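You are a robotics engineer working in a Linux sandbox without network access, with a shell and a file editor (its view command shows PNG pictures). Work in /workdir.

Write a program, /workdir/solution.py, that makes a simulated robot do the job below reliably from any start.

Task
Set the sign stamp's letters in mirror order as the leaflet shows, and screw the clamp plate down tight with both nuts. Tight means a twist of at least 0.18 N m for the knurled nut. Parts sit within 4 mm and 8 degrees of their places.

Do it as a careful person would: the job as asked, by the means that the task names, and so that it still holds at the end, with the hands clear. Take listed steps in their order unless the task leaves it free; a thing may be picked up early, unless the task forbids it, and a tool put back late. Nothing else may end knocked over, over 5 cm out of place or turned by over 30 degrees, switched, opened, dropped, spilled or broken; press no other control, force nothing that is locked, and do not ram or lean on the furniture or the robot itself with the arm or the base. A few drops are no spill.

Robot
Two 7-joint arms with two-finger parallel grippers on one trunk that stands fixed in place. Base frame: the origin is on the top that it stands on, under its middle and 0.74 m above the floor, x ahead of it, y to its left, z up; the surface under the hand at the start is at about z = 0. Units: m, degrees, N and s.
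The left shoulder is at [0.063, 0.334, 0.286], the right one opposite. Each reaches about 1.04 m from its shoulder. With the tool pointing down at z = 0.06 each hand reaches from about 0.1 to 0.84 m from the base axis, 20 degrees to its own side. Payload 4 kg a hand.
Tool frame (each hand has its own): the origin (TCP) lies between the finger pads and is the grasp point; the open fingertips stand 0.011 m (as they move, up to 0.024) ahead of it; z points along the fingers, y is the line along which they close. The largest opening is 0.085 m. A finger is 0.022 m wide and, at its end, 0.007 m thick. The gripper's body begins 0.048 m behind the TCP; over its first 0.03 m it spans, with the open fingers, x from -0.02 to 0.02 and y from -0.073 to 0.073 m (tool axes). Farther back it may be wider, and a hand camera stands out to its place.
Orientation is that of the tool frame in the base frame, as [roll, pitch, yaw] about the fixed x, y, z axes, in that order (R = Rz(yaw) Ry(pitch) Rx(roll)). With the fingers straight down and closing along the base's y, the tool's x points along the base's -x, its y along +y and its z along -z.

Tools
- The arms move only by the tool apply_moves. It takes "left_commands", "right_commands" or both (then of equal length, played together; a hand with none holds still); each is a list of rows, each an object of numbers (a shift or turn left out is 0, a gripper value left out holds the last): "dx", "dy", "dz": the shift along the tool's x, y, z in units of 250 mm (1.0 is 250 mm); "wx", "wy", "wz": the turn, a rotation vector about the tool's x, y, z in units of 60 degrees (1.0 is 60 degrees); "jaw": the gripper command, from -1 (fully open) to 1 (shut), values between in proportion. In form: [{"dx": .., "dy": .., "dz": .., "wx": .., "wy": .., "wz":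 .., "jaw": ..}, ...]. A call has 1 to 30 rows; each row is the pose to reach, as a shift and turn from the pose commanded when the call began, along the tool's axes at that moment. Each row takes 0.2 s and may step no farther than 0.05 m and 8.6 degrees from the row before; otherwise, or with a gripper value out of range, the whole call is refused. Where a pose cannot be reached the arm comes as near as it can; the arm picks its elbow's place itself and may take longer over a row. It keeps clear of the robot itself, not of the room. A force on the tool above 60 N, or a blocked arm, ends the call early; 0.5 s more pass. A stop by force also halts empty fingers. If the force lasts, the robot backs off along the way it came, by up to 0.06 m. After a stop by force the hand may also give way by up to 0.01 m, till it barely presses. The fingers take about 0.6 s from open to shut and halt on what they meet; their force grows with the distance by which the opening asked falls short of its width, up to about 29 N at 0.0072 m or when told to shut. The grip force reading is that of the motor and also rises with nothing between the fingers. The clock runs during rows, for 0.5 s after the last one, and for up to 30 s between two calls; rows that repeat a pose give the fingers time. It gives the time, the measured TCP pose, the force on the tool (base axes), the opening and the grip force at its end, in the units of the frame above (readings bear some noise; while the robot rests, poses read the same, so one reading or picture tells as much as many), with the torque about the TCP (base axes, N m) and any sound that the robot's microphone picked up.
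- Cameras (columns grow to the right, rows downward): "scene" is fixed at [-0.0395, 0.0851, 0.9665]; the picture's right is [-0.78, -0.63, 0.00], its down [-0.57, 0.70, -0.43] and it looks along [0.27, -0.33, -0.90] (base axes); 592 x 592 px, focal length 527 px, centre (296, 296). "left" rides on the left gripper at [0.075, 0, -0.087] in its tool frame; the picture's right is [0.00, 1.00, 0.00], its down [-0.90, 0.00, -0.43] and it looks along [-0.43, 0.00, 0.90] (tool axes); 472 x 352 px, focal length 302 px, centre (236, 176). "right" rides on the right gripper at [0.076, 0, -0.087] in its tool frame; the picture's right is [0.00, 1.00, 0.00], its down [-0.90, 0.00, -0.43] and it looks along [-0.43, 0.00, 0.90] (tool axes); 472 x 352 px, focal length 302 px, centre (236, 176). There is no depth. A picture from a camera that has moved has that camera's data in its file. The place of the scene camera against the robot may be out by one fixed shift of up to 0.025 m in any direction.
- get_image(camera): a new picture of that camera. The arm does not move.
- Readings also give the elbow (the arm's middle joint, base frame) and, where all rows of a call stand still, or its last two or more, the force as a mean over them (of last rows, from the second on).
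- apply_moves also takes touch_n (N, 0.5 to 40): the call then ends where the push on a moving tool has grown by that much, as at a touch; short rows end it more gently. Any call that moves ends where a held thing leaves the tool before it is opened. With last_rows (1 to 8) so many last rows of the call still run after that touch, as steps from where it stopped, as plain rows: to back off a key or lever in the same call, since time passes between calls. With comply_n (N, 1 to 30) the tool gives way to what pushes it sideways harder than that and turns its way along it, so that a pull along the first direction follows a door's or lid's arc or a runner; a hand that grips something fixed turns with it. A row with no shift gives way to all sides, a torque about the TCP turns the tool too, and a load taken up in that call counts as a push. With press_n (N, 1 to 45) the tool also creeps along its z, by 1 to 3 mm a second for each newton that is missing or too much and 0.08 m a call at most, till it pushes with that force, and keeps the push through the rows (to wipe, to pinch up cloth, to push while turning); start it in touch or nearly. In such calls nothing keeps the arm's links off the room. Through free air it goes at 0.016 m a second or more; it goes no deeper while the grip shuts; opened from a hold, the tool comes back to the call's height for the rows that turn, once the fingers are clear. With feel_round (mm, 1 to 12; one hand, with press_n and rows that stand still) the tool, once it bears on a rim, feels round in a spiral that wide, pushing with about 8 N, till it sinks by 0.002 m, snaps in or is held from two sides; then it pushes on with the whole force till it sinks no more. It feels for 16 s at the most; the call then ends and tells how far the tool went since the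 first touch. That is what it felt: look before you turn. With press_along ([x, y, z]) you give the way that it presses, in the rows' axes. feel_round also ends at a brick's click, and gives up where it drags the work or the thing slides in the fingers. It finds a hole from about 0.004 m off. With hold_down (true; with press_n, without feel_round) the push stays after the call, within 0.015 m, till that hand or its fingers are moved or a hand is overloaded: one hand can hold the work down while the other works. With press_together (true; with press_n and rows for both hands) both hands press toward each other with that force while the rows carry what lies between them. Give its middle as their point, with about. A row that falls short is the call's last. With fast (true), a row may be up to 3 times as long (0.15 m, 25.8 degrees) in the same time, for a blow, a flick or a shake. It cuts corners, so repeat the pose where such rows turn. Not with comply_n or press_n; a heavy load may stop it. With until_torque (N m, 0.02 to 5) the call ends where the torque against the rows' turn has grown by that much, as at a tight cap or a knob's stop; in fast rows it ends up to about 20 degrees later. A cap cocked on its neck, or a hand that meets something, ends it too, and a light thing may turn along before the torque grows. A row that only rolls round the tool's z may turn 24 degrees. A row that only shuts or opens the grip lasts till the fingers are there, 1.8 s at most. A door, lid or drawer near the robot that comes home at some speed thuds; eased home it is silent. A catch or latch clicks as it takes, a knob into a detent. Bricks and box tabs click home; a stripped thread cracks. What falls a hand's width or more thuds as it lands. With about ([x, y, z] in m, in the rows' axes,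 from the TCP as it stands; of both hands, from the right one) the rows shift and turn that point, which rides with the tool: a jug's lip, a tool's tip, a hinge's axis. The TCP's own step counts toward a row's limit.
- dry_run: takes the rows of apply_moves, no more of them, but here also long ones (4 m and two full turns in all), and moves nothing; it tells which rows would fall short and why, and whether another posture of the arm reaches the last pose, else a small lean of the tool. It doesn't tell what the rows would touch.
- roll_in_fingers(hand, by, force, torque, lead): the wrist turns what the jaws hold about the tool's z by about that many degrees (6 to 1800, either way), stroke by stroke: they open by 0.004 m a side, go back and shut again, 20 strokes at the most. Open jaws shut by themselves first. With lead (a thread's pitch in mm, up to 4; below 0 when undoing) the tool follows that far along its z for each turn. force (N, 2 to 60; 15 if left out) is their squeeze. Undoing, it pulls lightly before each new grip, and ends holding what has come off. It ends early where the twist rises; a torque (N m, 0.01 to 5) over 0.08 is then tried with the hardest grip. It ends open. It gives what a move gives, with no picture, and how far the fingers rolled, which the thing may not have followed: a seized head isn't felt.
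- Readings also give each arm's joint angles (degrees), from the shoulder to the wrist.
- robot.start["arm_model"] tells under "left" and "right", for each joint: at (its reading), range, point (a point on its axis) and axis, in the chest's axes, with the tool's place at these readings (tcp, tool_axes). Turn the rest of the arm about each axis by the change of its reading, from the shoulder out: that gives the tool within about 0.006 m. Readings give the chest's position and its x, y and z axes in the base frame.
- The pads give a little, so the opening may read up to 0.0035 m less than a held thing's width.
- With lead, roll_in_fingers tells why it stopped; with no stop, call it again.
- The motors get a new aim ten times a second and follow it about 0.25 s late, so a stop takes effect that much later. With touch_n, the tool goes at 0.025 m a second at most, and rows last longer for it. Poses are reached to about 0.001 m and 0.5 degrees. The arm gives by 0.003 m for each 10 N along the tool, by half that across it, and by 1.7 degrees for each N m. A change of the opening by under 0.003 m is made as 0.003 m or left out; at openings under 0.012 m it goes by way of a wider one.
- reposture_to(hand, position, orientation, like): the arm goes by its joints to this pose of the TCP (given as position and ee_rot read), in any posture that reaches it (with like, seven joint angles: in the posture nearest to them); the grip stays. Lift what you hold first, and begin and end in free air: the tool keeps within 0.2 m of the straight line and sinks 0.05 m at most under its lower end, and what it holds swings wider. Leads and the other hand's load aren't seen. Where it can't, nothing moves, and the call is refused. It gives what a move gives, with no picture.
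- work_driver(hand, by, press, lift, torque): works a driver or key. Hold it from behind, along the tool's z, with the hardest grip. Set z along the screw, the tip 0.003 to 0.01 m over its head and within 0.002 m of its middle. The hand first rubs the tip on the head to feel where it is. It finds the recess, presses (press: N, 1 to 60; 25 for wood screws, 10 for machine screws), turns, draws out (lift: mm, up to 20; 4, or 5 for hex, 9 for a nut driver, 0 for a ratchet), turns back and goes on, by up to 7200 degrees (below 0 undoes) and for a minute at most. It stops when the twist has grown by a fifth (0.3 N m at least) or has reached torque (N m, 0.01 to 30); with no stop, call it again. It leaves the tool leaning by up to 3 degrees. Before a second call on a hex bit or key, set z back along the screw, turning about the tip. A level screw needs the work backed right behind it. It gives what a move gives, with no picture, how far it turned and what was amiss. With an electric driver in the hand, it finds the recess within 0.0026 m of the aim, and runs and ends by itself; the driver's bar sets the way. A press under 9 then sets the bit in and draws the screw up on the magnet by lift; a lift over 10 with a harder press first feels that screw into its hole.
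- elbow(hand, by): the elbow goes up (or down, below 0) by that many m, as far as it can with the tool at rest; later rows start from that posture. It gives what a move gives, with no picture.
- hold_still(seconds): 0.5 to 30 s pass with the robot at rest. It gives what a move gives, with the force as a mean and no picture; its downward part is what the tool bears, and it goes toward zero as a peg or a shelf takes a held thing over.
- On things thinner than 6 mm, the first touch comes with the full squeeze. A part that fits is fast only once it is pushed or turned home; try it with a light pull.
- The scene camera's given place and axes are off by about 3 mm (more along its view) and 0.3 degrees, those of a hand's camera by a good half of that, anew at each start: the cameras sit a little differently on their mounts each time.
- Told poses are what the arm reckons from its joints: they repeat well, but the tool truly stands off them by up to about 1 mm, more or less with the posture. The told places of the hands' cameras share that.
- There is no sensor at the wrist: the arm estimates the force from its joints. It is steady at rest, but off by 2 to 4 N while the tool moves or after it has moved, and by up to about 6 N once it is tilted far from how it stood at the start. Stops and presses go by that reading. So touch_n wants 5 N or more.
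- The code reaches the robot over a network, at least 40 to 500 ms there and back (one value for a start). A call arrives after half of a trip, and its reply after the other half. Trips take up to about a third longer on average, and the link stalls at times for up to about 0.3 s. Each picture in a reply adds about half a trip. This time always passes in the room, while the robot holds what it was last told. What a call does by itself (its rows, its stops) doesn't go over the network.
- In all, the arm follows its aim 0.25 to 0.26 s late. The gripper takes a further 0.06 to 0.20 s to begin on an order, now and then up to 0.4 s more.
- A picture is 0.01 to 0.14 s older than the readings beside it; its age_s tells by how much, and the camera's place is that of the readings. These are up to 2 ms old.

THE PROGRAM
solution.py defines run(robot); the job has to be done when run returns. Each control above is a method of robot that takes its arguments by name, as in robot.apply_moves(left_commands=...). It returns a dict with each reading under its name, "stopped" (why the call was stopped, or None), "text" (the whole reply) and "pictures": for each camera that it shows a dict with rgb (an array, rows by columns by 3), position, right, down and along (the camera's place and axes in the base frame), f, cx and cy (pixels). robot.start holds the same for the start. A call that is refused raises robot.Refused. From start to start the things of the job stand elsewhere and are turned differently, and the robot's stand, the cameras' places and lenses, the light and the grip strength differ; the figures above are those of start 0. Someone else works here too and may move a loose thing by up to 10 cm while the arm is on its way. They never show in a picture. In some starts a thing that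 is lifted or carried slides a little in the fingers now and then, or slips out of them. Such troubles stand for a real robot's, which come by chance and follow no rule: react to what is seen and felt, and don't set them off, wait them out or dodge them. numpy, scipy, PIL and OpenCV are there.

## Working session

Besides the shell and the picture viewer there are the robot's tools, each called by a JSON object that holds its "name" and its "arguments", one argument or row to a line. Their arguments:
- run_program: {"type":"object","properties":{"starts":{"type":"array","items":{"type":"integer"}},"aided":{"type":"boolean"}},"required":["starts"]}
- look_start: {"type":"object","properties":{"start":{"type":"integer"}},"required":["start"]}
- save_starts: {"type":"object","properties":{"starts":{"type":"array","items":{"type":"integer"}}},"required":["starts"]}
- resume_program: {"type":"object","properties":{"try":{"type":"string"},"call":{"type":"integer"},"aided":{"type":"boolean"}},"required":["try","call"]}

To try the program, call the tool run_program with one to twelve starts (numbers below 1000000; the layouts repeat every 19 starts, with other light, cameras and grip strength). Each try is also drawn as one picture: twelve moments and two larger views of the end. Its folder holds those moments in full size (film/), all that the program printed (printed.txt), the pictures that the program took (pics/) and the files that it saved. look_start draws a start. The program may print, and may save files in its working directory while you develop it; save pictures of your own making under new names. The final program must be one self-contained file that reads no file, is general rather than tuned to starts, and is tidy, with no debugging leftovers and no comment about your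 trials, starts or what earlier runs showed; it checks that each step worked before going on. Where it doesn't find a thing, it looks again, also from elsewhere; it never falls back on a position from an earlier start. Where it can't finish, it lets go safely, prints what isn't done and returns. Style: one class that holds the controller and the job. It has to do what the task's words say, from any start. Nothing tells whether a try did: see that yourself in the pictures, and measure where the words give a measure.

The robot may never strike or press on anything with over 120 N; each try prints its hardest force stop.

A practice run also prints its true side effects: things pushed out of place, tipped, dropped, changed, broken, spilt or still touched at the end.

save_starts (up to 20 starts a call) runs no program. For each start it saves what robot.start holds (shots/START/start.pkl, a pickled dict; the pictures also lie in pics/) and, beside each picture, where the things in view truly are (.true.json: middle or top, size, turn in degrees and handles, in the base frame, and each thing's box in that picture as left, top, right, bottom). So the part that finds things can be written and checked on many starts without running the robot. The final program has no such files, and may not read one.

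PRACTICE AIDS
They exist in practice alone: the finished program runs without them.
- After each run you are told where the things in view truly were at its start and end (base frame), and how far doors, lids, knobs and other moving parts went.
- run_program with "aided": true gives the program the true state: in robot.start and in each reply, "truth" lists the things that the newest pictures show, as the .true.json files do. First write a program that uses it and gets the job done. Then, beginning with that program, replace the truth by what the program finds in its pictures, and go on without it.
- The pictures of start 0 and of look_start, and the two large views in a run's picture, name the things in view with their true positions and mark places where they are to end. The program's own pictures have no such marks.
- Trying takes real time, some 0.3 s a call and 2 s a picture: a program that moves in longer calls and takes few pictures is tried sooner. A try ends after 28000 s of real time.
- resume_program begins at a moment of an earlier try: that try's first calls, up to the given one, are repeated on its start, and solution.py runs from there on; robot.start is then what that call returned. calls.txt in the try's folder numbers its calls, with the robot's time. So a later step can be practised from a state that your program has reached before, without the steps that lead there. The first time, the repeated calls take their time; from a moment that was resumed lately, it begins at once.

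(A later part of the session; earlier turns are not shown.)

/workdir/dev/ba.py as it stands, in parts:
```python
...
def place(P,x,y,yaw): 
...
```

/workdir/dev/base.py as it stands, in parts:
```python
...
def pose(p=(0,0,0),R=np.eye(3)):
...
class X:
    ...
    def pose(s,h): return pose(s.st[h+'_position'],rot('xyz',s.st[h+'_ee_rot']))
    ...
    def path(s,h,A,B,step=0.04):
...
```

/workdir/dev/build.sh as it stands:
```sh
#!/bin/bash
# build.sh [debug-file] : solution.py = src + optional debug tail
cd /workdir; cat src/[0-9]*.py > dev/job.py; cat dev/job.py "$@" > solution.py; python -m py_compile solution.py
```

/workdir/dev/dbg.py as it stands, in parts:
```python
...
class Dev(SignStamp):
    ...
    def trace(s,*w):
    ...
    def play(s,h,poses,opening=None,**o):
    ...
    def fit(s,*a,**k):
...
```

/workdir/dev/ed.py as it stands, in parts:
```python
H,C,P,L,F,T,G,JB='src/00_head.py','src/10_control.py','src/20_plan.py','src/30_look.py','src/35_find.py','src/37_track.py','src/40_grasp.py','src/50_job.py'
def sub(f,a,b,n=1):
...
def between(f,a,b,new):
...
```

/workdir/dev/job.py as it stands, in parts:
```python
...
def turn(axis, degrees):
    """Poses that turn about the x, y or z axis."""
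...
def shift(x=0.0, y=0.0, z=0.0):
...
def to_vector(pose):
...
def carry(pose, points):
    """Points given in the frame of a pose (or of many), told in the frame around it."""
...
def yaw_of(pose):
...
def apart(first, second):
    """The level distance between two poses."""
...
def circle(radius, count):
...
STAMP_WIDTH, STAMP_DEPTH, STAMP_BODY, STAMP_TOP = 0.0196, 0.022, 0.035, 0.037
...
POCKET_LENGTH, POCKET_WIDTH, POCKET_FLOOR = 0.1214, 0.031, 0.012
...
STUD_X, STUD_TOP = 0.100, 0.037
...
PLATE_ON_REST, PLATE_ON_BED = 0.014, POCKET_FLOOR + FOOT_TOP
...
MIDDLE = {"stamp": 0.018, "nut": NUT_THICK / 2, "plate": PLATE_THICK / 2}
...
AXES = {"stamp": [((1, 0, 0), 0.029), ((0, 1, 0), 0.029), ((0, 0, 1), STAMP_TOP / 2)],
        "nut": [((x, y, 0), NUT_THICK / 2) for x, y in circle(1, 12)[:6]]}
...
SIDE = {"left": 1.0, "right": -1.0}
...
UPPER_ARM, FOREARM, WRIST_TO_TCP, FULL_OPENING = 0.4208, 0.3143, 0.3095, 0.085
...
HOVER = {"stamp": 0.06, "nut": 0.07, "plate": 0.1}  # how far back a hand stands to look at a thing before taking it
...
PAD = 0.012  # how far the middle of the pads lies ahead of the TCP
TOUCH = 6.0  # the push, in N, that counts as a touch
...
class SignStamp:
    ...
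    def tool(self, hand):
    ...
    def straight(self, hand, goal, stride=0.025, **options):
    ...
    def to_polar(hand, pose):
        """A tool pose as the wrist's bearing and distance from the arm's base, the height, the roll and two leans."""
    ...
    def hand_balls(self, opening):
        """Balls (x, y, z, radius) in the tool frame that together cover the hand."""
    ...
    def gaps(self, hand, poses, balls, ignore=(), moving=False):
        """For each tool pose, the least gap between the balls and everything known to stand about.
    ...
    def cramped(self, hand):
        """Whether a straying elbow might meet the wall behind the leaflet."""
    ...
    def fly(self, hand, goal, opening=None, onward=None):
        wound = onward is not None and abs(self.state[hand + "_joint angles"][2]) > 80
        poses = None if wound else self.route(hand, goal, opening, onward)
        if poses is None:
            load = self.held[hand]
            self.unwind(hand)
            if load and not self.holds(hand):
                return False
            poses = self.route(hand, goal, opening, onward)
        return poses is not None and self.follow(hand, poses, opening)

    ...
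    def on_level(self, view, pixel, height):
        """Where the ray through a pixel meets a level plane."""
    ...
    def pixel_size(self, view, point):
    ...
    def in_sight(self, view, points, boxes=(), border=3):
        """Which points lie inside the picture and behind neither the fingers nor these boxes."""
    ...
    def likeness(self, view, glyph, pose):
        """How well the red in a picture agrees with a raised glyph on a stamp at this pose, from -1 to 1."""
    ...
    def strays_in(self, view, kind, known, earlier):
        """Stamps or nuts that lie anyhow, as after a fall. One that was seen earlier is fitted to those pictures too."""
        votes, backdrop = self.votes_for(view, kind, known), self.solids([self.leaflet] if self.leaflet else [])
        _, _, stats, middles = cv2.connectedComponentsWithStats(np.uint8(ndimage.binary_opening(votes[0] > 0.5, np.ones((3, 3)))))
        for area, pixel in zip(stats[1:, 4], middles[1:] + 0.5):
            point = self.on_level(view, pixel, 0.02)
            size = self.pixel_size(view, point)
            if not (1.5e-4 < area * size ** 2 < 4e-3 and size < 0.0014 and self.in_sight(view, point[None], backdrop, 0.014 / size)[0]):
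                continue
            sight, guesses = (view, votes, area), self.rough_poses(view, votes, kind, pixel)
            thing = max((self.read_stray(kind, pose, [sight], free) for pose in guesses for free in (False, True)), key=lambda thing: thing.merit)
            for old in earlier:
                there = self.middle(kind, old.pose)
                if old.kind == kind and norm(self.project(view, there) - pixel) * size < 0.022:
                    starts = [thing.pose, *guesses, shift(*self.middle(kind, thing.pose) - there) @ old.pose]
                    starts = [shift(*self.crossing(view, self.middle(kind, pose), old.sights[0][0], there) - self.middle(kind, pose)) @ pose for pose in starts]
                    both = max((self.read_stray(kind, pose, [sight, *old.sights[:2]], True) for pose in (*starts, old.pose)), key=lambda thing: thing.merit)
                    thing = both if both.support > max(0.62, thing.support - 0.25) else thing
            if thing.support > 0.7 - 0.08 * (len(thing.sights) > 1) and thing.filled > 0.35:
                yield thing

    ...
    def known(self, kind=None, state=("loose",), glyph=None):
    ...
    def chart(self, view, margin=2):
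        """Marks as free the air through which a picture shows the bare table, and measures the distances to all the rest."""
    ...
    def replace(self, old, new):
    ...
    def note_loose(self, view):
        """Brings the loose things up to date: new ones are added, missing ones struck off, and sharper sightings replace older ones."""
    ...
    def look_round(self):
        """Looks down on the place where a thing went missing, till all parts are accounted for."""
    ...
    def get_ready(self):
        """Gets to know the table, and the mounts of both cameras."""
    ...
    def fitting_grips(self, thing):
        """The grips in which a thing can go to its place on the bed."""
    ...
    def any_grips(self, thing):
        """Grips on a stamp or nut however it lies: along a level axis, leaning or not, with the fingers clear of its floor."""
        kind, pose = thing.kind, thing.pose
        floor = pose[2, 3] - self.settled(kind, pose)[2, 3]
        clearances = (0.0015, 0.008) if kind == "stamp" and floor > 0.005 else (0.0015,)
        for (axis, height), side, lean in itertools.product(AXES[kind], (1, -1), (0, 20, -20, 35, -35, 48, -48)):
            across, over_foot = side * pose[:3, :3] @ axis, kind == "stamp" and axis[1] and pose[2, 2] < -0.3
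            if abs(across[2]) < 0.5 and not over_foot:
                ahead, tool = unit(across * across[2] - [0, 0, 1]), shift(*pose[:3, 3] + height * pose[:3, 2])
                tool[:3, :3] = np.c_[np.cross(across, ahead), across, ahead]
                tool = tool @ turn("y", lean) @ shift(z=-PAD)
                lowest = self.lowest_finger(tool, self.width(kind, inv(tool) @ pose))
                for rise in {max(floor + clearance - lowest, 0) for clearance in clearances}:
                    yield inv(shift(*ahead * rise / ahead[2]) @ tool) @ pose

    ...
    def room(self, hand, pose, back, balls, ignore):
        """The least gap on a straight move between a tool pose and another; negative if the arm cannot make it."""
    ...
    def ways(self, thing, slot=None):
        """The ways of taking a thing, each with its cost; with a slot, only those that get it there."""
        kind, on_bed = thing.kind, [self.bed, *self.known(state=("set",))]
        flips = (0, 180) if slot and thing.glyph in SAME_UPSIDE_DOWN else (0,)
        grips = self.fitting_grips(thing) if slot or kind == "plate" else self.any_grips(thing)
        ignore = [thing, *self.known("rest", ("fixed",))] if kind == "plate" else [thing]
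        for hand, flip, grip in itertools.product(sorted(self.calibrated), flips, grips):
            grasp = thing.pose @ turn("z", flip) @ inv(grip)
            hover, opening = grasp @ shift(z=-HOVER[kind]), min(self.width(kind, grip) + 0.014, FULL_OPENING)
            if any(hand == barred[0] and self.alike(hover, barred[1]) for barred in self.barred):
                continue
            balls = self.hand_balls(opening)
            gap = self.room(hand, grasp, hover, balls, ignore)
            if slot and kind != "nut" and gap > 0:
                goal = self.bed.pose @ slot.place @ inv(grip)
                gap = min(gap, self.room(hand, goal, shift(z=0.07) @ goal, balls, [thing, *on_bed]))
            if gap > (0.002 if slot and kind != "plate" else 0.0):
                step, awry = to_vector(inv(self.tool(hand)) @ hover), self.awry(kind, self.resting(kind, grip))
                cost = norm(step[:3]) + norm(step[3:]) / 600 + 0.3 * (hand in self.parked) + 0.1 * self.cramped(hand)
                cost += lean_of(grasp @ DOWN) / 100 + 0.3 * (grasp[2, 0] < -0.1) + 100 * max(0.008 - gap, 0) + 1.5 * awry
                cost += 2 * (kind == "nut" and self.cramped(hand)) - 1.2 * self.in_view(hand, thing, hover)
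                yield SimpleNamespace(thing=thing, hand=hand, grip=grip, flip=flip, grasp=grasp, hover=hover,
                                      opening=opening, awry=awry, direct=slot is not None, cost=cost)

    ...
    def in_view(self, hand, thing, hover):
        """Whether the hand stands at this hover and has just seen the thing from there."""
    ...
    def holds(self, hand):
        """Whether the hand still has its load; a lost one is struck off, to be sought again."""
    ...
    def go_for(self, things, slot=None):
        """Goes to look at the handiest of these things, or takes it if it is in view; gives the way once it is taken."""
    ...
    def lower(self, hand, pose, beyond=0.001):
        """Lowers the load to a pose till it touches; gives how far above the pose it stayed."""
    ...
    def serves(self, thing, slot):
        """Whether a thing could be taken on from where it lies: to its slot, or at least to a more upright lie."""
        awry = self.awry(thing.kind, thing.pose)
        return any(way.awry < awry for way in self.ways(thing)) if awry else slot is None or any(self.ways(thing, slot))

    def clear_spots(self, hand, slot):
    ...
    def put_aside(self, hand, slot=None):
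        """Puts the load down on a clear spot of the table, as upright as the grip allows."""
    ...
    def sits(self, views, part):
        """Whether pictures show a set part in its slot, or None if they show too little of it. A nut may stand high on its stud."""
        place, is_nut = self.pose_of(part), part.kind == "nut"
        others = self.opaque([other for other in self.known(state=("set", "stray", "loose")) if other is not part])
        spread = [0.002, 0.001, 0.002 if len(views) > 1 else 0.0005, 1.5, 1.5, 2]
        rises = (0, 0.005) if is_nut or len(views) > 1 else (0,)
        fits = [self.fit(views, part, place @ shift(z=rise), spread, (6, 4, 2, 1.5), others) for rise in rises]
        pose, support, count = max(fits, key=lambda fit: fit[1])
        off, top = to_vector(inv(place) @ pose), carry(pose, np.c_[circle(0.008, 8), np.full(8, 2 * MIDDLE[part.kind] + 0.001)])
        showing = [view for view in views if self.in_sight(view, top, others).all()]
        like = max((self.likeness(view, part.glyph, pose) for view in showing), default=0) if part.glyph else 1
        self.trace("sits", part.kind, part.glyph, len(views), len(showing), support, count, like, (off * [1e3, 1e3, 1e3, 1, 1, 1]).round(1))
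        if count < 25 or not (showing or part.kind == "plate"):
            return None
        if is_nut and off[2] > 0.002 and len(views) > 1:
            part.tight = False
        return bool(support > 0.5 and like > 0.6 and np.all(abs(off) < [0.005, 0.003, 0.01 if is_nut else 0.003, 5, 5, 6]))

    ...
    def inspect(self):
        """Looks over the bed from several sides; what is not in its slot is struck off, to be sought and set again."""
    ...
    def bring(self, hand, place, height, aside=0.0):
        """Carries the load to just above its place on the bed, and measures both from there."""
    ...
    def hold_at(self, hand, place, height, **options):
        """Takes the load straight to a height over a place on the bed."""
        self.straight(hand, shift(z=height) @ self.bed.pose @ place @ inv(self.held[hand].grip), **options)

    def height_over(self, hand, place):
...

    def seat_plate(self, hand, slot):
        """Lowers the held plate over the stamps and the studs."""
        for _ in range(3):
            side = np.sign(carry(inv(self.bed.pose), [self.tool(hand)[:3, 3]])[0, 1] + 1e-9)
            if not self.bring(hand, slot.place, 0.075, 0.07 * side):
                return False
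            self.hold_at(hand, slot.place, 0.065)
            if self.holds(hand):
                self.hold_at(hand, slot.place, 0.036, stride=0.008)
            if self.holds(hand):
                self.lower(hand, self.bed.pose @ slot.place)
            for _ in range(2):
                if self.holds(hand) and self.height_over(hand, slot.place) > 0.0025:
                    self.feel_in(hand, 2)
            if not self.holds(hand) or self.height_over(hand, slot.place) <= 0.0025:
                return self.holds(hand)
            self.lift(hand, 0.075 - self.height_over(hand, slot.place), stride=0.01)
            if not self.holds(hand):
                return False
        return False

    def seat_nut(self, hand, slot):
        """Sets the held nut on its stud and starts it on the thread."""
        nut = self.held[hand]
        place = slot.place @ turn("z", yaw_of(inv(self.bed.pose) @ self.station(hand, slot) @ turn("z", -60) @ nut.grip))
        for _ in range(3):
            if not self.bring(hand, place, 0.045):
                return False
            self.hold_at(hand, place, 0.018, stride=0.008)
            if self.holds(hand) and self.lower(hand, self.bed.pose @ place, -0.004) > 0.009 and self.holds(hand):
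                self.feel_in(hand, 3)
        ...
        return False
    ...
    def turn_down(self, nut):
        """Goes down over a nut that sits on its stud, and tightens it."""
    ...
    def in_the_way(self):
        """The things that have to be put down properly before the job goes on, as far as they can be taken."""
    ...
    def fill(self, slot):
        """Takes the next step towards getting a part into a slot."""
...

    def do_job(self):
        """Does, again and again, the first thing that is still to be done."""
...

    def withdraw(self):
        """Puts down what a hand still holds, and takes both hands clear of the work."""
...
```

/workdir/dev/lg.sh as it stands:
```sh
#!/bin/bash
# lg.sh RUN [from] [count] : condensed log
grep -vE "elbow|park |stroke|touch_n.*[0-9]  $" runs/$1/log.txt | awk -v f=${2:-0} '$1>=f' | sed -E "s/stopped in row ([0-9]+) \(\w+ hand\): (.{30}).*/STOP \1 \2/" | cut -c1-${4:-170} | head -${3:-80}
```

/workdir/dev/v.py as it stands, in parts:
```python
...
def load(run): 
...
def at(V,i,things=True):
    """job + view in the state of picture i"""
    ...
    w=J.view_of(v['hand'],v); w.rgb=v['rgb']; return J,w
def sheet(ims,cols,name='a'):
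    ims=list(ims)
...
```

View /workdir/dev/a.png

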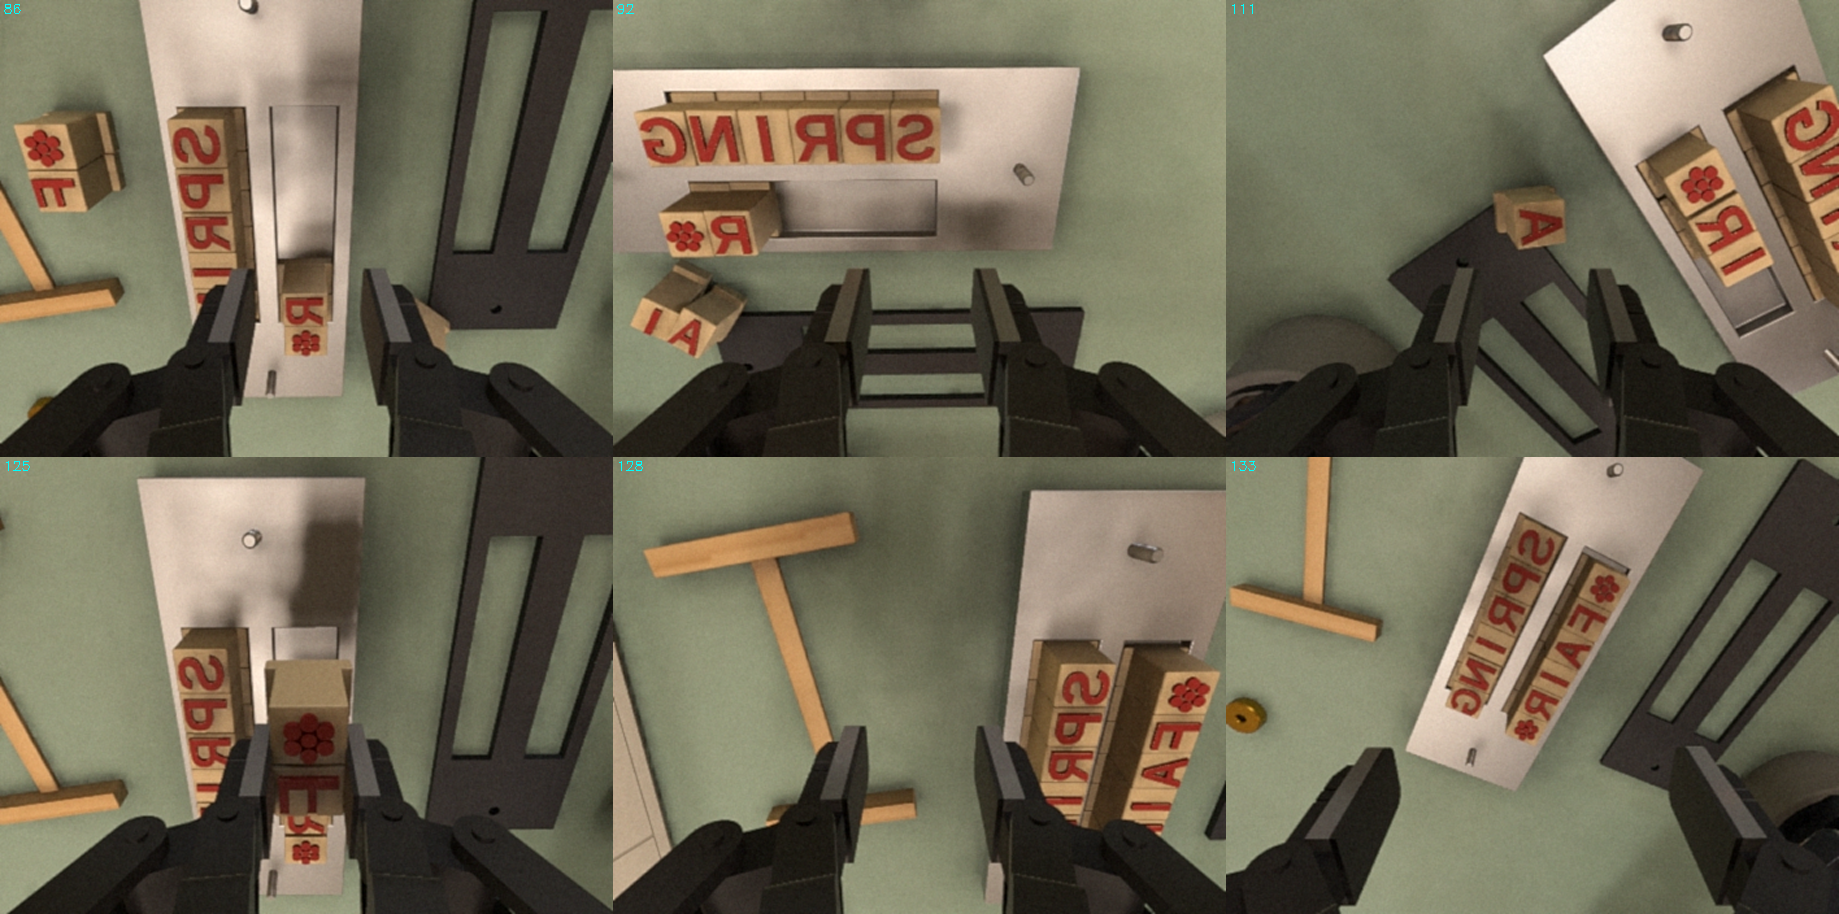

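```bash
cd /workdir && python - <<'E'
import sys; sys.path.insert(0,'dev')
from v import *
V=load('023_start1'); last=None
for i,v in enumerate(V):
    for t in v['truth'] or []:
        if 'swift' in t['name'] or 'rack' in t['name']:
            k=(t['name'],t.get('centre'),t.get('yaw'),t.get('size'),t.get('tilt'))
            if k!=last: print(i,v['state']['t'],v['hand'],k)
            last=k
E
bash dev/lg.sh 023_start1 244 60 170
```

```text
248  387.9  play left 4 {} err [-0.5, -0.1, 2.9, 0.3, 0.2, 0.0] F [-3.1, -1.8, -0.8] w 0 STOP 4 the held thing left the tool; 
248  387.9  forget stamp:I:held
248  387.9 FAILED take
248  387.9 look_round
251  391.8  observe left view47 AFdnnp STRAY stamp [0.108, 0.388, 0.009, 89.0] n1 s0.97 f0.78
251  391.8 survey  0
254  396.7  observe left view48 AFdnnp STRAY stamp [0.108, 0.388, 0.009, 89.0] n1 s0.97 f0.78
257  399.8  observe left view49 AFdnnp STRAY stamp [0.108, 0.388, 0.009, 89.0] n1 s0.97 f0.78
260  402.5  observe left view50 AFdnnp STRAY stamp [0.108, 0.388, 0.009, 89.0] n1 s0.97 f0.78
263  405.4  observe left view51 AFdnnp STRAY stamp [0.108, 0.388, 0.009, 89.0] n1 s0.97 f0.78
266  408.6  observe left view52 AFdnnp STRAY stamp [0.109, 0.388, 0.01, 89.0] n2 s0.89 f0.74
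271  414.5  observe right view53 AFdnnp STRAY stamp [0.109, 0.388, 0.01, 89.0] n2 s0.89 f0.74
274  417.2  observe right view54 AFdnnp STRAY stamp [0.109, 0.388, 0.01, 89.0] n2 s0.89 f0.74
277  420.3  observe right view55 AFdnnp STRAY stamp [0.109, 0.388, 0.01, 89.0] n2 s0.89 f0.74
280  424.2  observe right view56 AFdnnp STRAY stamp [0.109, 0.388, 0.01, 89.0] n2 s0.89 f0.74
280  424.2 survey  1
283  429.8  observe right view57 AFdnnp STRAY stamp [0.109, 0.388, 0.01, 89.0] n2 s0.89 f0.74
286  434.6  observe right view58 AFdnnp STRAY stamp [0.109, 0.388, 0.01, 89.0] n2 s0.89 f0.74
289  438.2  observe right view59 AFdnnp STRAY stamp [0.109, 0.388, 0.01, 89.0] n2 s0.89 f0.74
292  445.4  observe right view60 AFdnnp STRAY stamp [0.109, 0.388, 0.01, 89.0] n2 s0.89 f0.74
295  449.3  observe right view61 AFdnnp STRAY stamp [0.109, 0.388, 0.01, 89.0] n2 s0.89 f0.74
300  457.8  observe left view62 AFdnnp STRAY stamp [0.109, 0.388, 0.01, 89.0] n2 s0.89 f0.74
303  460.7  observe left view63 AFdnnp STRAY stamp [0.109, 0.388, 0.01, 89.0] n2 s0.89 f0.74
307  467.8  observe left view64 AFdnnp STRAY stamp [0.109, 0.388, 0.01, 89.0] n2 s0.89 f0.74
310  470.8  observe left view65 AFdnnp STRAY stamp [0.109, 0.388, 0.009, 89.0] n3 s0.92 f0.79
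314  475.5  observe left view66 AFdnnp STRAY stamp [0.109, 0.388, 0.009, 89.0] n3 s0.94 f0.80 STRAY stamp [0.318, 0.7, 0.01, 90.0] n1 s0.72 f0.81
314  475.5 unwind left
317  480.5  reposture left P(0.1403 0.6284 0.3400 y89.1 l0.0)
321  489.4 observe left view67 AFdnnp STRAY stamp [0.109, 0.388, 0.009, 89.0] n3 s0.94 f0.80 STRAY stamp [0.318, 0.7, 0.01, 90.0] n1 s0.72 f0.81
321  489.4 forget stamp:None:stray
321  489.4 look_round
321  489.4 survey  0
325  500.6  observe left view68 AFdnnp STRAY stamp [0.109, 0.388, 0.009, 89.0] n3 s0.94 f0.80
328  504.1  observe left view69 AFdnnp STRAY stamp [0.109, 0.388, 0.009, 89.0] n3 s0.94 f0.80
331  507.6  observe left view70 AFdnnp STRAY stamp [0.109, 0.388, 0.009, 89.0] n3 s0.94 f0.80
334  510.7  observe left view71 AFdnnp STRAY stamp [0.109, 0.388, 0.009, 89.0] n3 s0.94 f0.80
337  513.8  observe left view72 AFdnnp STRAY stamp [0.109, 0.388, 0.009, 89.0] n3 s0.93 f0.80
342  520.8  observe right view73 AFdnnp STRAY stamp [0.109, 0.388, 0.009, 89.0] n3 s0.93 f0.80
345  523.5  observe right view74 AFdnnp STRAY stamp [0.109, 0.388, 0.009, 89.0] n3 s0.93 f0.80
348  526.5  observe right view75 AFdnnp STRAY stamp [0.109, 0.388, 0.009, 89.0] n3 s0.93 f0.80
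351  530.4  observe right view76 AFdnnp STRAY stamp [0.109, 0.388, 0.009, 89.0] n3 s0.93 f0.80
351  530.4 survey  1
354  533.7  observe right view77 AFdnnp STRAY stamp [0.109, 0.388, 0.009, 89.0] n3 s0.93 f0.80
358  541.1  observe right view78 AFdnnp STRAY stamp [0.109, 0.388, 0.009, 89.0] n3 s0.93 f0.80
361  545.8  observe right view79 AFdnnp STRAY stamp [0.109, 0.388, 0.009, 89.0] n3 s0.93 f0.80
364  551.1  observe right view80 AFdnnp STRAY stamp [0.109, 0.388, 0.009, 89.0] n3 s0.93 f0.80
369  559.7  observe left view81 AFdnnp STRAY stamp [0.109, 0.388, 0.009, 89.0] n3 s0.93 f0.80
372  566.4  observe left view82 AFdnnp STRAY stamp [0.109, 0.388, 0.009, 89.0] n3 s0.93 f0.80
375  568.5  observe left view83 AFdnnp STRAY stamp [0.109, 0.388, 0.009, 89.0] n3 s0.93 f0.80
378  571.5  observe left view84 AFdnnp STRAY stamp [0.109, 0.388, 0.009, 89.0] n3 s0.93 f0.80
381  574.3  observe left view85 AFdnnp STRAY stamp [0.109, 0.388, 0.01, 89.0] n3 s0.93 f0.74
381  574.3 survey  1
384  580.6  observe left view86 AFdnnp STRAY stamp [0.109, 0.388, 0.01, 89.0] n3 s0.93 f0.74
387  584.6  observe left view87 AFdnnp STRAY stamp [0.109, 0.388, 0.01, 89.0] n3 s0.93 f0.74
391  593.0  observe left view88 AFdnnp STRAY stamp [0.109, 0.388, 0.01, 89.0] n3 s0.93 f0.74
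394  596.3  observe left view89 AFdnnp STRAY stamp [0.109, 0.388, 0.01, 89.0] n3 s0.93 f0.74
397  599.8  observe left view90 AFdnnp STRAY stamp [0.109, 0.388, 0.009, 89.0] n3 s0.92 f0.75
403  609.4  observe right view91 AFdnnp STRAY stamp [0.109, 0.388, 0.009, 89.0] n3 s0.92 f0.75
406  612.5  observe right view92 AFdnnp STRAY stamp [0.109, 0.388, 0.009, 89.0] n3 s0.92 f0.75
409  616.2  observe right view93 AFdnnp STRAY stamp [0.109, 0.388, 0.009, 89.0] n3 s0.92 f0.75
```

```bash
cd /workdir && python dev/v.py 023_start1 "[46,47,66,67,68,8]" 3 1.2; tail -5 runs/023_start1/printed.txt | cut -c1-600
```

```text
Not done, since the I stamp of the lower row cannot be found: the I stamp of the lower row is not in place; the A stamp of the lower row is not in place; the F stamp of the lower row is not in place; the daisy stamp of the lower row is not in place; the clamp plate is not in place; the left nut is not in place; the right nut is not in place.
end t 626.2 cpu 38
```

View /workdir/dev/a.png

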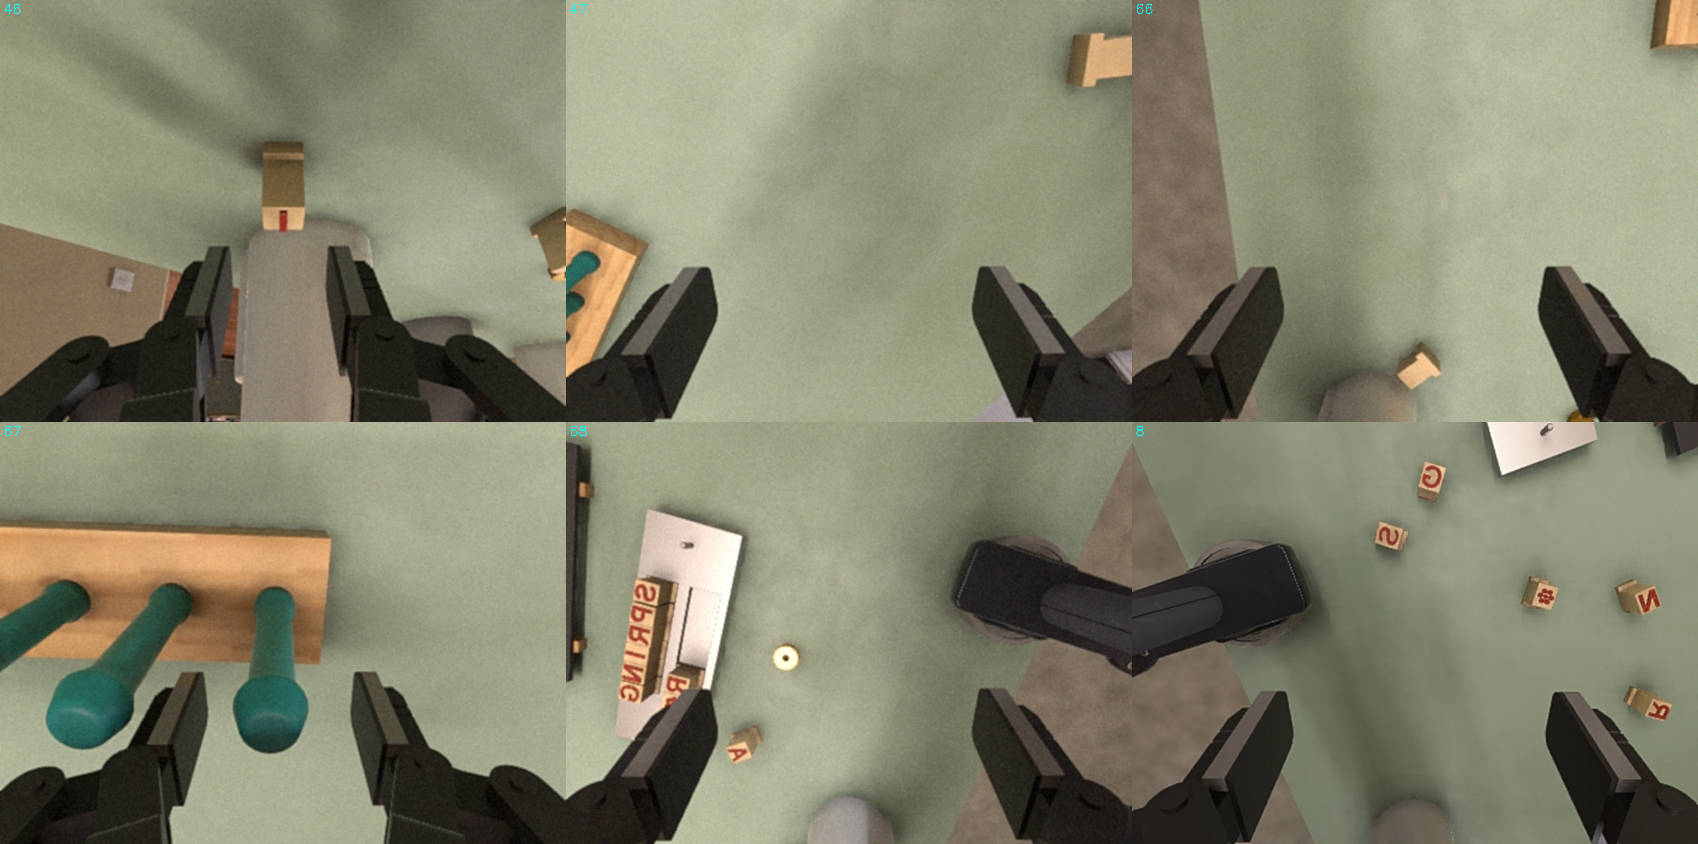

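View /workdir/runs/023_start1/film.png

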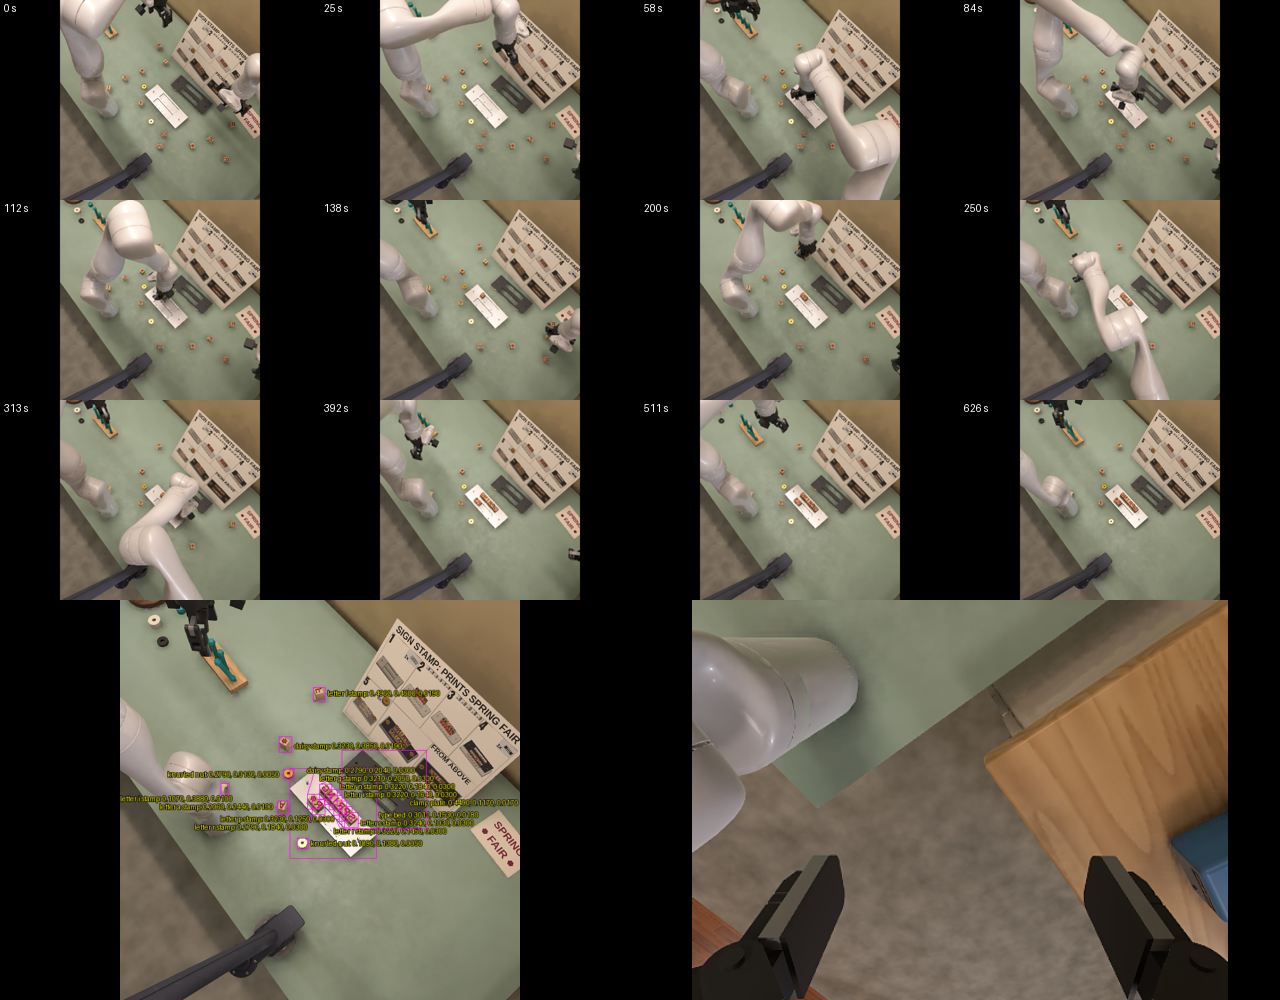

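```bash
cd /workdir && cat >> dev/v.py <<'E'
E
python - <<'E'
import re
s=open('/workdir/dev/v.py').read()
s=s.replace("def sheet(","""def full(V,i):
    \"\"\"like at, with the slots linked and the chart replayed\"\"\"
    J,w=at(V,i); J.calibrated=set(SIDE)
    for t in J.things:
        if hasattr(t,'slot'): t.slot=next(q for q in J.slots if np.allclose(q.place,t.slot.place))
    for k in range(i+1):
        K,u=at(V,k); K.seen_free,K.explained=J.seen_free,J.explained
        if k==0:
            for h in SIDE: J.roomy+=list(carry(K.tool(h),K.hand_balls(FULL_OPENING)[:,:3])[:,:2])
        K.roomy=J.roomy
        if k in(i,) or not any(K.held.values()): K.chart(u,2 if u.camera in SIDE else 14)
    J.clutter=K.clutter; return J,w
def sheet(""")
open('/workdir/dev/v.py','w').write(s)
E
cat > dev/t17.py <<'E'
from v import *
V=load('023_start4')
for i in(50,52,53):
    J,w=full(V,i); J.parked={'left'}; J.latest=None
    if J.held['right']: J.held['right'].state='gone'; J.held['right']=None
    J.note_loose(w)
    t=J.known('stamp',glyph='daisy')[0]; slot=J.slots[11]
    print(i,t.pose[:3,3],yaw_of(t.pose),J.state['right_position'],J.state['left_position'])
    for h in SIDE:
      for flip in(0,180):
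        for g in J.fitting_grips(t):
            G=t.pose@turn('z',flip)@inv(g); H=G@shift(z=-.06); b=J.hand_balls(.036); goal=J.bed.pose@slot.place@inv(g)
            print('  ',h,flip,J.to_polar(h,G)[:4],'%.4f'%J.room(h,G,H,b,[t]),J.to_polar(h,goal)[:4],'%.4f'%J.room(h,goal,shift(z=.07)@goal,b,[t,J.bed,*J.known(state=('set',))]))
E
python dev/t17.py
```

```text
50 [ 0.226 -0.411 -0.   ] 72.42661662157516 [0.2481, -0.4222, 0.0964] [0.3574, 0.4103, 0.3393]
   left 0 [-77.259   0.756   0.041 149.686] -1.0000 [-64.943   0.448   0.053 -20.077] 0.0400
   left 0 [-77.259   0.756   0.041 -30.314] -1.0000 [-64.943   0.448   0.053 159.923] 0.0400
   left 180 [-77.562   0.763   0.041 -30.011] -1.0000 [-64.943   0.448   0.053 -20.077] 0.0400
   left 180 [-77.562   0.763   0.041 149.989] -1.0000 [-64.943   0.448   0.053 159.923] 0.0400
   right 0 [-24.968   0.184   0.041  97.394] -1.0000 [  53.21     0.317    0.053 -138.229] 0.0400
   right 0 [-24.968   0.184   0.041 -82.606] -1.0000 [53.21   0.317  0.053 41.771] 0.0400
   right 180 [-27.423   0.185   0.041 -80.151] -1.0000 [  53.21     0.317    0.053 -138.229] 0.0400
   right 180 [-27.423   0.185   0.041  99.849] -1.0000 [53.21   0.317  0.053 41.771] 0.0400
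52 [ 0.257 -0.344 -0.   ] 72.71306220497762 [0.279, -0.3512, 0.0969] [0.3574, 0.4104, 0.3393]
   left 0 [-73.549   0.698   0.041 146.262] 0.0296 [-64.943   0.448   0.053 -20.077] 0.0400
   left 0 [-73.549   0.698   0.041 -33.738] 0.0296 [-64.943   0.448   0.053 159.923] 0.0400
   left 180 [-73.91    0.705   0.041 -33.377] 0.0296 [-64.943   0.448   0.053 -20.077] 0.0400
   left 180 [-73.91    0.705   0.041 146.623] 0.0296 [-64.943   0.448   0.053 159.923] 0.0400
   right 0 [-2.85   0.198  0.041 75.563] -1.0000 [  53.21     0.317    0.053 -138.229] 0.0400
   right 0 [  -2.85     0.198    0.041 -104.437] -1.0000 [53.21   0.317  0.053 41.771] 0.0400
   right 180 [  -5.113    0.196    0.041 -102.174] -1.0000 [  53.21     0.317    0.053 -138.229] 0.0400
   right 180 [-5.113  0.196  0.041 77.826] -1.0000 [53.21   0.317  0.053 41.771] 0.0400
53 [ 0.257 -0.344 -0.   ] 72.39411967372902 [0.28, -0.3503, 0.0967] [0.3588, 0.4103, 0.3398]
   left 0 [-73.547   0.699   0.041 145.941] 0.0296 [-64.943   0.448   0.053 -20.077] 0.0400
   left 0 [-73.547   0.699   0.041 -34.059] 0.0296 [-64.943   0.448   0.053 159.923] 0.0400
   left 180 [-73.911   0.705   0.041 -33.695] 0.0296 [-64.943   0.448   0.053 -20.077] 0.0400
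   left 180 [-73.911   0.705   0.041 146.305] 0.0296 [-64.943   0.448   0.053 159.923] 0.0400
   right 0 [-2.942  0.198  0.041 75.336] -1.0000 [  53.21     0.317    0.053 -138.229] 0.0400
   right 0 [  -2.942    0.198    0.041 -104.664] -1.0000 [53.21   0.317  0.053 41.771] 0.0400
   right 180 [  -5.201    0.196    0.041 -102.405] -1.0000 [  53.21     0.317    0.053 -138.229] 0.0400
   right 180 [-5.201  0.196  0.041 77.595] -1.0000 [53.21   0.317  0.053 41.771] 0.0400
```

```bash
cd /workdir && rm -rf src_ctx5 && cp -r src src_ctx5 && cat dev/ed.py && cat > /tmp/e1.py <<'E'
import sys; sys.path.insert(0,'/workdir/dev')
from ed import *
# plate
between(JB,'    def seat_plate(','    def seat_nut(','''    def wriggle(self, hand, place, heights, width, rows):
        """Takes the load from one height over a place to another in spirals, so that its edges find their way.

        Gives whether it got there without meeting a push.
        """
        count, grip = np.arange(1, rows + 1), self.held[hand].grip
        radii = width * (1 - abs(count % 48 / 24 - 1))
        points = np.c_[radii[:, None] * turn("z", 45 * count)[:, :2, 0], np.linspace(*heights, rows)]
        poses = np.array([self.bed.pose @ place @ shift(*point) @ inv(grip) for point in points])
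        return not self.play(hand, poses, touch_n=2.5 * TOUCH)

    def seat_plate(self, hand, slot):
        """Lowers the held plate over the stamps and then over the studs; it has to stay level, or it wedges."""
        stamps, studs = POCKET_FLOOR + STAMP_BODY - PLATE_ON_BED, STUD_TOP - PLATE_ON_BED
        heights = (stamps + 0.003, stamps - 0.002, studs + 0.0015, studs - 0.0035, 0.004)
        for width in (0.0013, 0.0018, 0.0022):
            side = np.sign(carry(inv(self.bed.pose), [self.tool(hand)[:3, 3]])[0, 1] + 1e-9)
            if not self.bring(hand, slot.place, 0.075, 0.07 * side):
                return False
            self.hold_at(hand, slot.place, 0.065)
            self.hold_at(hand, slot.place, heights[0], stride=0.008)
            legs = zip(zip(heights, heights[1:]), (width, width / 2, width, width / 2), (96, 24, 144, 48))
            if all(self.holds(hand) and self.wriggle(hand, slot.place, *leg) for leg in legs):
                if self.lower(hand, self.bed.pose @ slot.place) < 0.0025:
                    return self.holds(hand)
            if not self.holds(hand):
                return False
            self.wriggle(hand, slot.place, (self.height_over(hand, slot.place) + 0.002, heights[0] + 0.005), 0.001, 48)
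            self.hold_at(hand, slot.place, 0.075, stride=0.01)
        return False

''')
sub(JB,'''        """Takes the load straight to a height over a place on the bed."""
        self.straight(''','''        """Takes the load, if it is still there, straight to a height over a place on the bed."""
        if self.holds(hand):
            self.straight(''')
sub(JB,'''        load = self.held[hand]
        for _ in range(4):
            goal =''','''        load = self.held[hand]
        for _ in range(4 * self.holds(hand)):
            goal =''')
# sits
between(JB,'        spread = [0.002, 0.001, 0.002 if len(views)','        self.trace("sits"','''        top = carry(place, np.c_[circle(0.008, 8), np.full(8, 2 * MIDDLE[part.kind] + 0.001)])
        showing = [view for view in views if self.in_sight(view, top, others).all()]
        guesses, reaches = [place @ shift(z=rise) for rise in ((0, 0.005) if is_nut or len(views) > 1 else (0,))], (6, 4, 2, 1.5)
        if part.glyph:
            guesses = [guess @ shift(x) for guess in guesses for x in np.arange(-3, 6) * 0.001]
            guesses = [max(guesses, key=lambda guess: sum(self.likeness(view, part.glyph, guess) for view in showing))]
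            reaches = (3, 2, 1.5)
        spread = [0.002, 0.001, 0.002 if len(views) > 1 else 0.0005, 1.5, 1.5, 2]
        pose, support, count = max((self.fit(views, part, guess, spread, reaches, others) for guess in guesses), key=lambda fit: fit[1])
        like = max((self.likeness(view, part.glyph, pose) for view in showing), default=0) if part.glyph else 1
        off = to_vector(inv(place) @ pose)
''')
sub(JB,'[0.005, 0.003, 0.01 if is_nut','[0.0055, 0.003, 0.01 if is_nut')
# main loop as steps
between(JB,'    def do_job(','    def withdraw(','''    def step(self):
        """Does the first thing that is still to be done; gives whether there was any."""
        slack, open_slots = [nut for nut in self.known("nut", ("set",)) if not nut.tight], self.open_slots()
        if self.spill is not None:
            self.look_round()
        elif self.unchecked:
            self.inspect()
        elif strays := self.in_the_way():
            if way := self.go_for(strays):
                self.unchecked |= apart(way.grasp, self.bed.pose) < 0.13
                self.put_aside(way.hand)
        elif slack:
            self.turn_down(max(slack, key=lambda nut: nut.slot.place[0, 3]))
        elif open_slots:
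            self.fill(open_slots[0])
        else:
            return False
        return True

    def do_job(self):
        self.get_ready()
        if all(self.step() for _ in range(200)):
            raise RuntimeError("too much went wrong")

''')
# grips
sub(G,'''        for (axis, height), side, lean in itertools.product(AXES[kind], (1, -1), (0, 20, -20, 35, -35, 48, -48)):''','''        stances = [(lean, 0) for lean in (0, 20, -20, 35, -35, 48, -48)] + [(0, 0.004), (0, -0.004)]
        for (axis, height), side, (lean, aside) in itertools.product(AXES[kind], (1, -1), stances):''')
sub(G,'tool = tool @ turn("y", lean) @ shift(z=-PAD)','tool = tool @ turn("y", lean) @ shift(aside, 0, -PAD)')
sub(G,'''            hover, opening = grasp @ shift(z=-HOVER[kind]), min(self.width(kind, grip) + 0.014, FULL_OPENING)
''','''            hover, width = grasp @ shift(z=-HOVER[kind]), self.width(kind, grip)
''')
sub(G,'''            balls = self.hand_balls(opening)
            gap = self.room(hand, grasp, hover, balls, ignore)
''','''            opening = min(width + 0.014, FULL_OPENING)
            balls = self.hand_balls(opening)
            gap = self.room(hand, grasp, hover, balls, ignore)
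            if gap > 0:  # the shut fingers must not catch a neighbour, nor the hover lie among clutter
                gap = min(gap, self.gaps(hand, [grasp], self.hand_balls(width - 0.002), ignore)[0] + 0.001)
                gap *= self.gaps(hand, [hover], balls, ignore)[0] > 0.002
''')
sub(G,'''                cost += 2 * (kind == "nut" and self.cramped(hand)) - 1.2 * self.in_view(hand, thing, hover)
''','''                strain = max(self.to_polar(hand, grasp)[1] - 0.6, 0)
                cost += 10 * strain + 2 * (kind == "nut" and self.cramped(hand)) - 1.2 * self.in_view(hand, thing, hover)
''')
sub(G,'opening=opening, awry=awry, direct','opening=opening, awry=awry, strain=strain, direct')
sub(G,'''        """Whether a thing could be taken on from where it lies: to its slot, or at least to a more upright lie."""
        awry = self.awry(thing.kind, thing.pose)
        return any(way.awry < awry for way in self.ways(thing)) if awry else slot is None or any(self.ways(thing, slot))
''','''        """Whether a thing could be taken on with ease from where it lies: to its slot, or at least to a more upright lie."""
        awry = self.awry(thing.kind, thing.pose)
        return any(way.awry < max(awry, 1) and not way.strain for way in self.ways(thing, None if awry else slot))
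''')
# strays cut off by the border
sub(F,'''        for area, pixel in zip(stats[1:, 4], middles[1:] + 0.5):
            point = self.on_level(view, pixel, 0.02)
            size = self.pixel_size(view, point)
            if not (1.5e-4 < area * size ** 2 < 4e-3 and size < 0.0014 and self.in_sight(view, point[None], backdrop, 0.014 / size)[0]):
''','''        for (left, top, width, height, area), pixel in zip(stats[1:], middles[1:] + 0.5):
            point = self.on_level(view, pixel, 0.02)
            size, whole = self.pixel_size(view, point), min(left, top, *np.subtract(view.size, (left + width, top + height))) > 1
            if not (whole and 1.5e-4 < area * size ** 2 < 4e-3 and size < 0.0014 and self.in_sight(view, point[None], backdrop)[0]):
''')
E
python /tmp/e1.py && bash dev/build.sh dev/dbg.py && python dev/lint.py; cat dev/t16.py
```

```text
H,C,P,L,F,T,G,JB='src/00_head.py','src/10_control.py','src/20_plan.py','src/30_look.py','src/35_find.py','src/37_track.py','src/40_grasp.py','src/50_job.py'
def sub(f,a,b,n=1):
    s=open(f).read(); assert a in s,(f,a); open(f,'w').write(s.replace(a,b) if n==0 else s.replace(a,b,n))
def between(f,a,b,new):
    s=open(f).read(); i=s.index(a); j=s.index(b,i+1) if b else len(s); open(f,'w').write(s[:i]+new+s[j:])
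unused ['__init__']
undefined set()
no attr set()
lines 1783 long 13
import sys,re,time; sys.path.insert(0,'/workdir/dev')
from v import *
def at2(V,i):
    J,w=at(V,i)
    for t in J.things:
        if t.state=='set' and not hasattr(t,'slot'): t.slot=NS(place=t.place if t.kind!='nut' else shift(*t.place[:3,3]))
    J.trace=lambda *a:print('   ',*[round(x,2) if isinstance(x,float) else x for x in a])
    return J,w
if __name__=='__main__':
  for r in sys.argv[1:]:
    V=load(r); L=open(f'runs/{r}/log.txt').read()
    for i,chk in re.findall(r'bed view(\d+) .*\n.{10} *(check)?',L):
        i=int(i); J,w=at2(V,i); t0=time.process_time(); old=J.bed.pose; ok=J.measure_bed(w); dt=time.process_time()-t0
        B=[t for t in V[i]['truth'] if 'bed' in t['name']][0]
        print(r,i,ok,'%.2f %d'%J.last,((J.bed.pose[:2,3]-B['centre'][:2])*1e3).round(1),((old[:2,3]-B['centre'][:2])*1e3).round(1),'%.1f'%((yaw_of(J.bed.pose)-B['yaw']+90)%180-90),'%.1fs'%dt,end='' if chk else '\n')
        if chk:
            S=J.known(state=('set',)); t=min([t for t in S if t.kind!='plate' or not [x for x in S if x.kind=='nut']],key=lambda t:apart(J.pose_of(t),w.tool)); J.sits([w],t)
```

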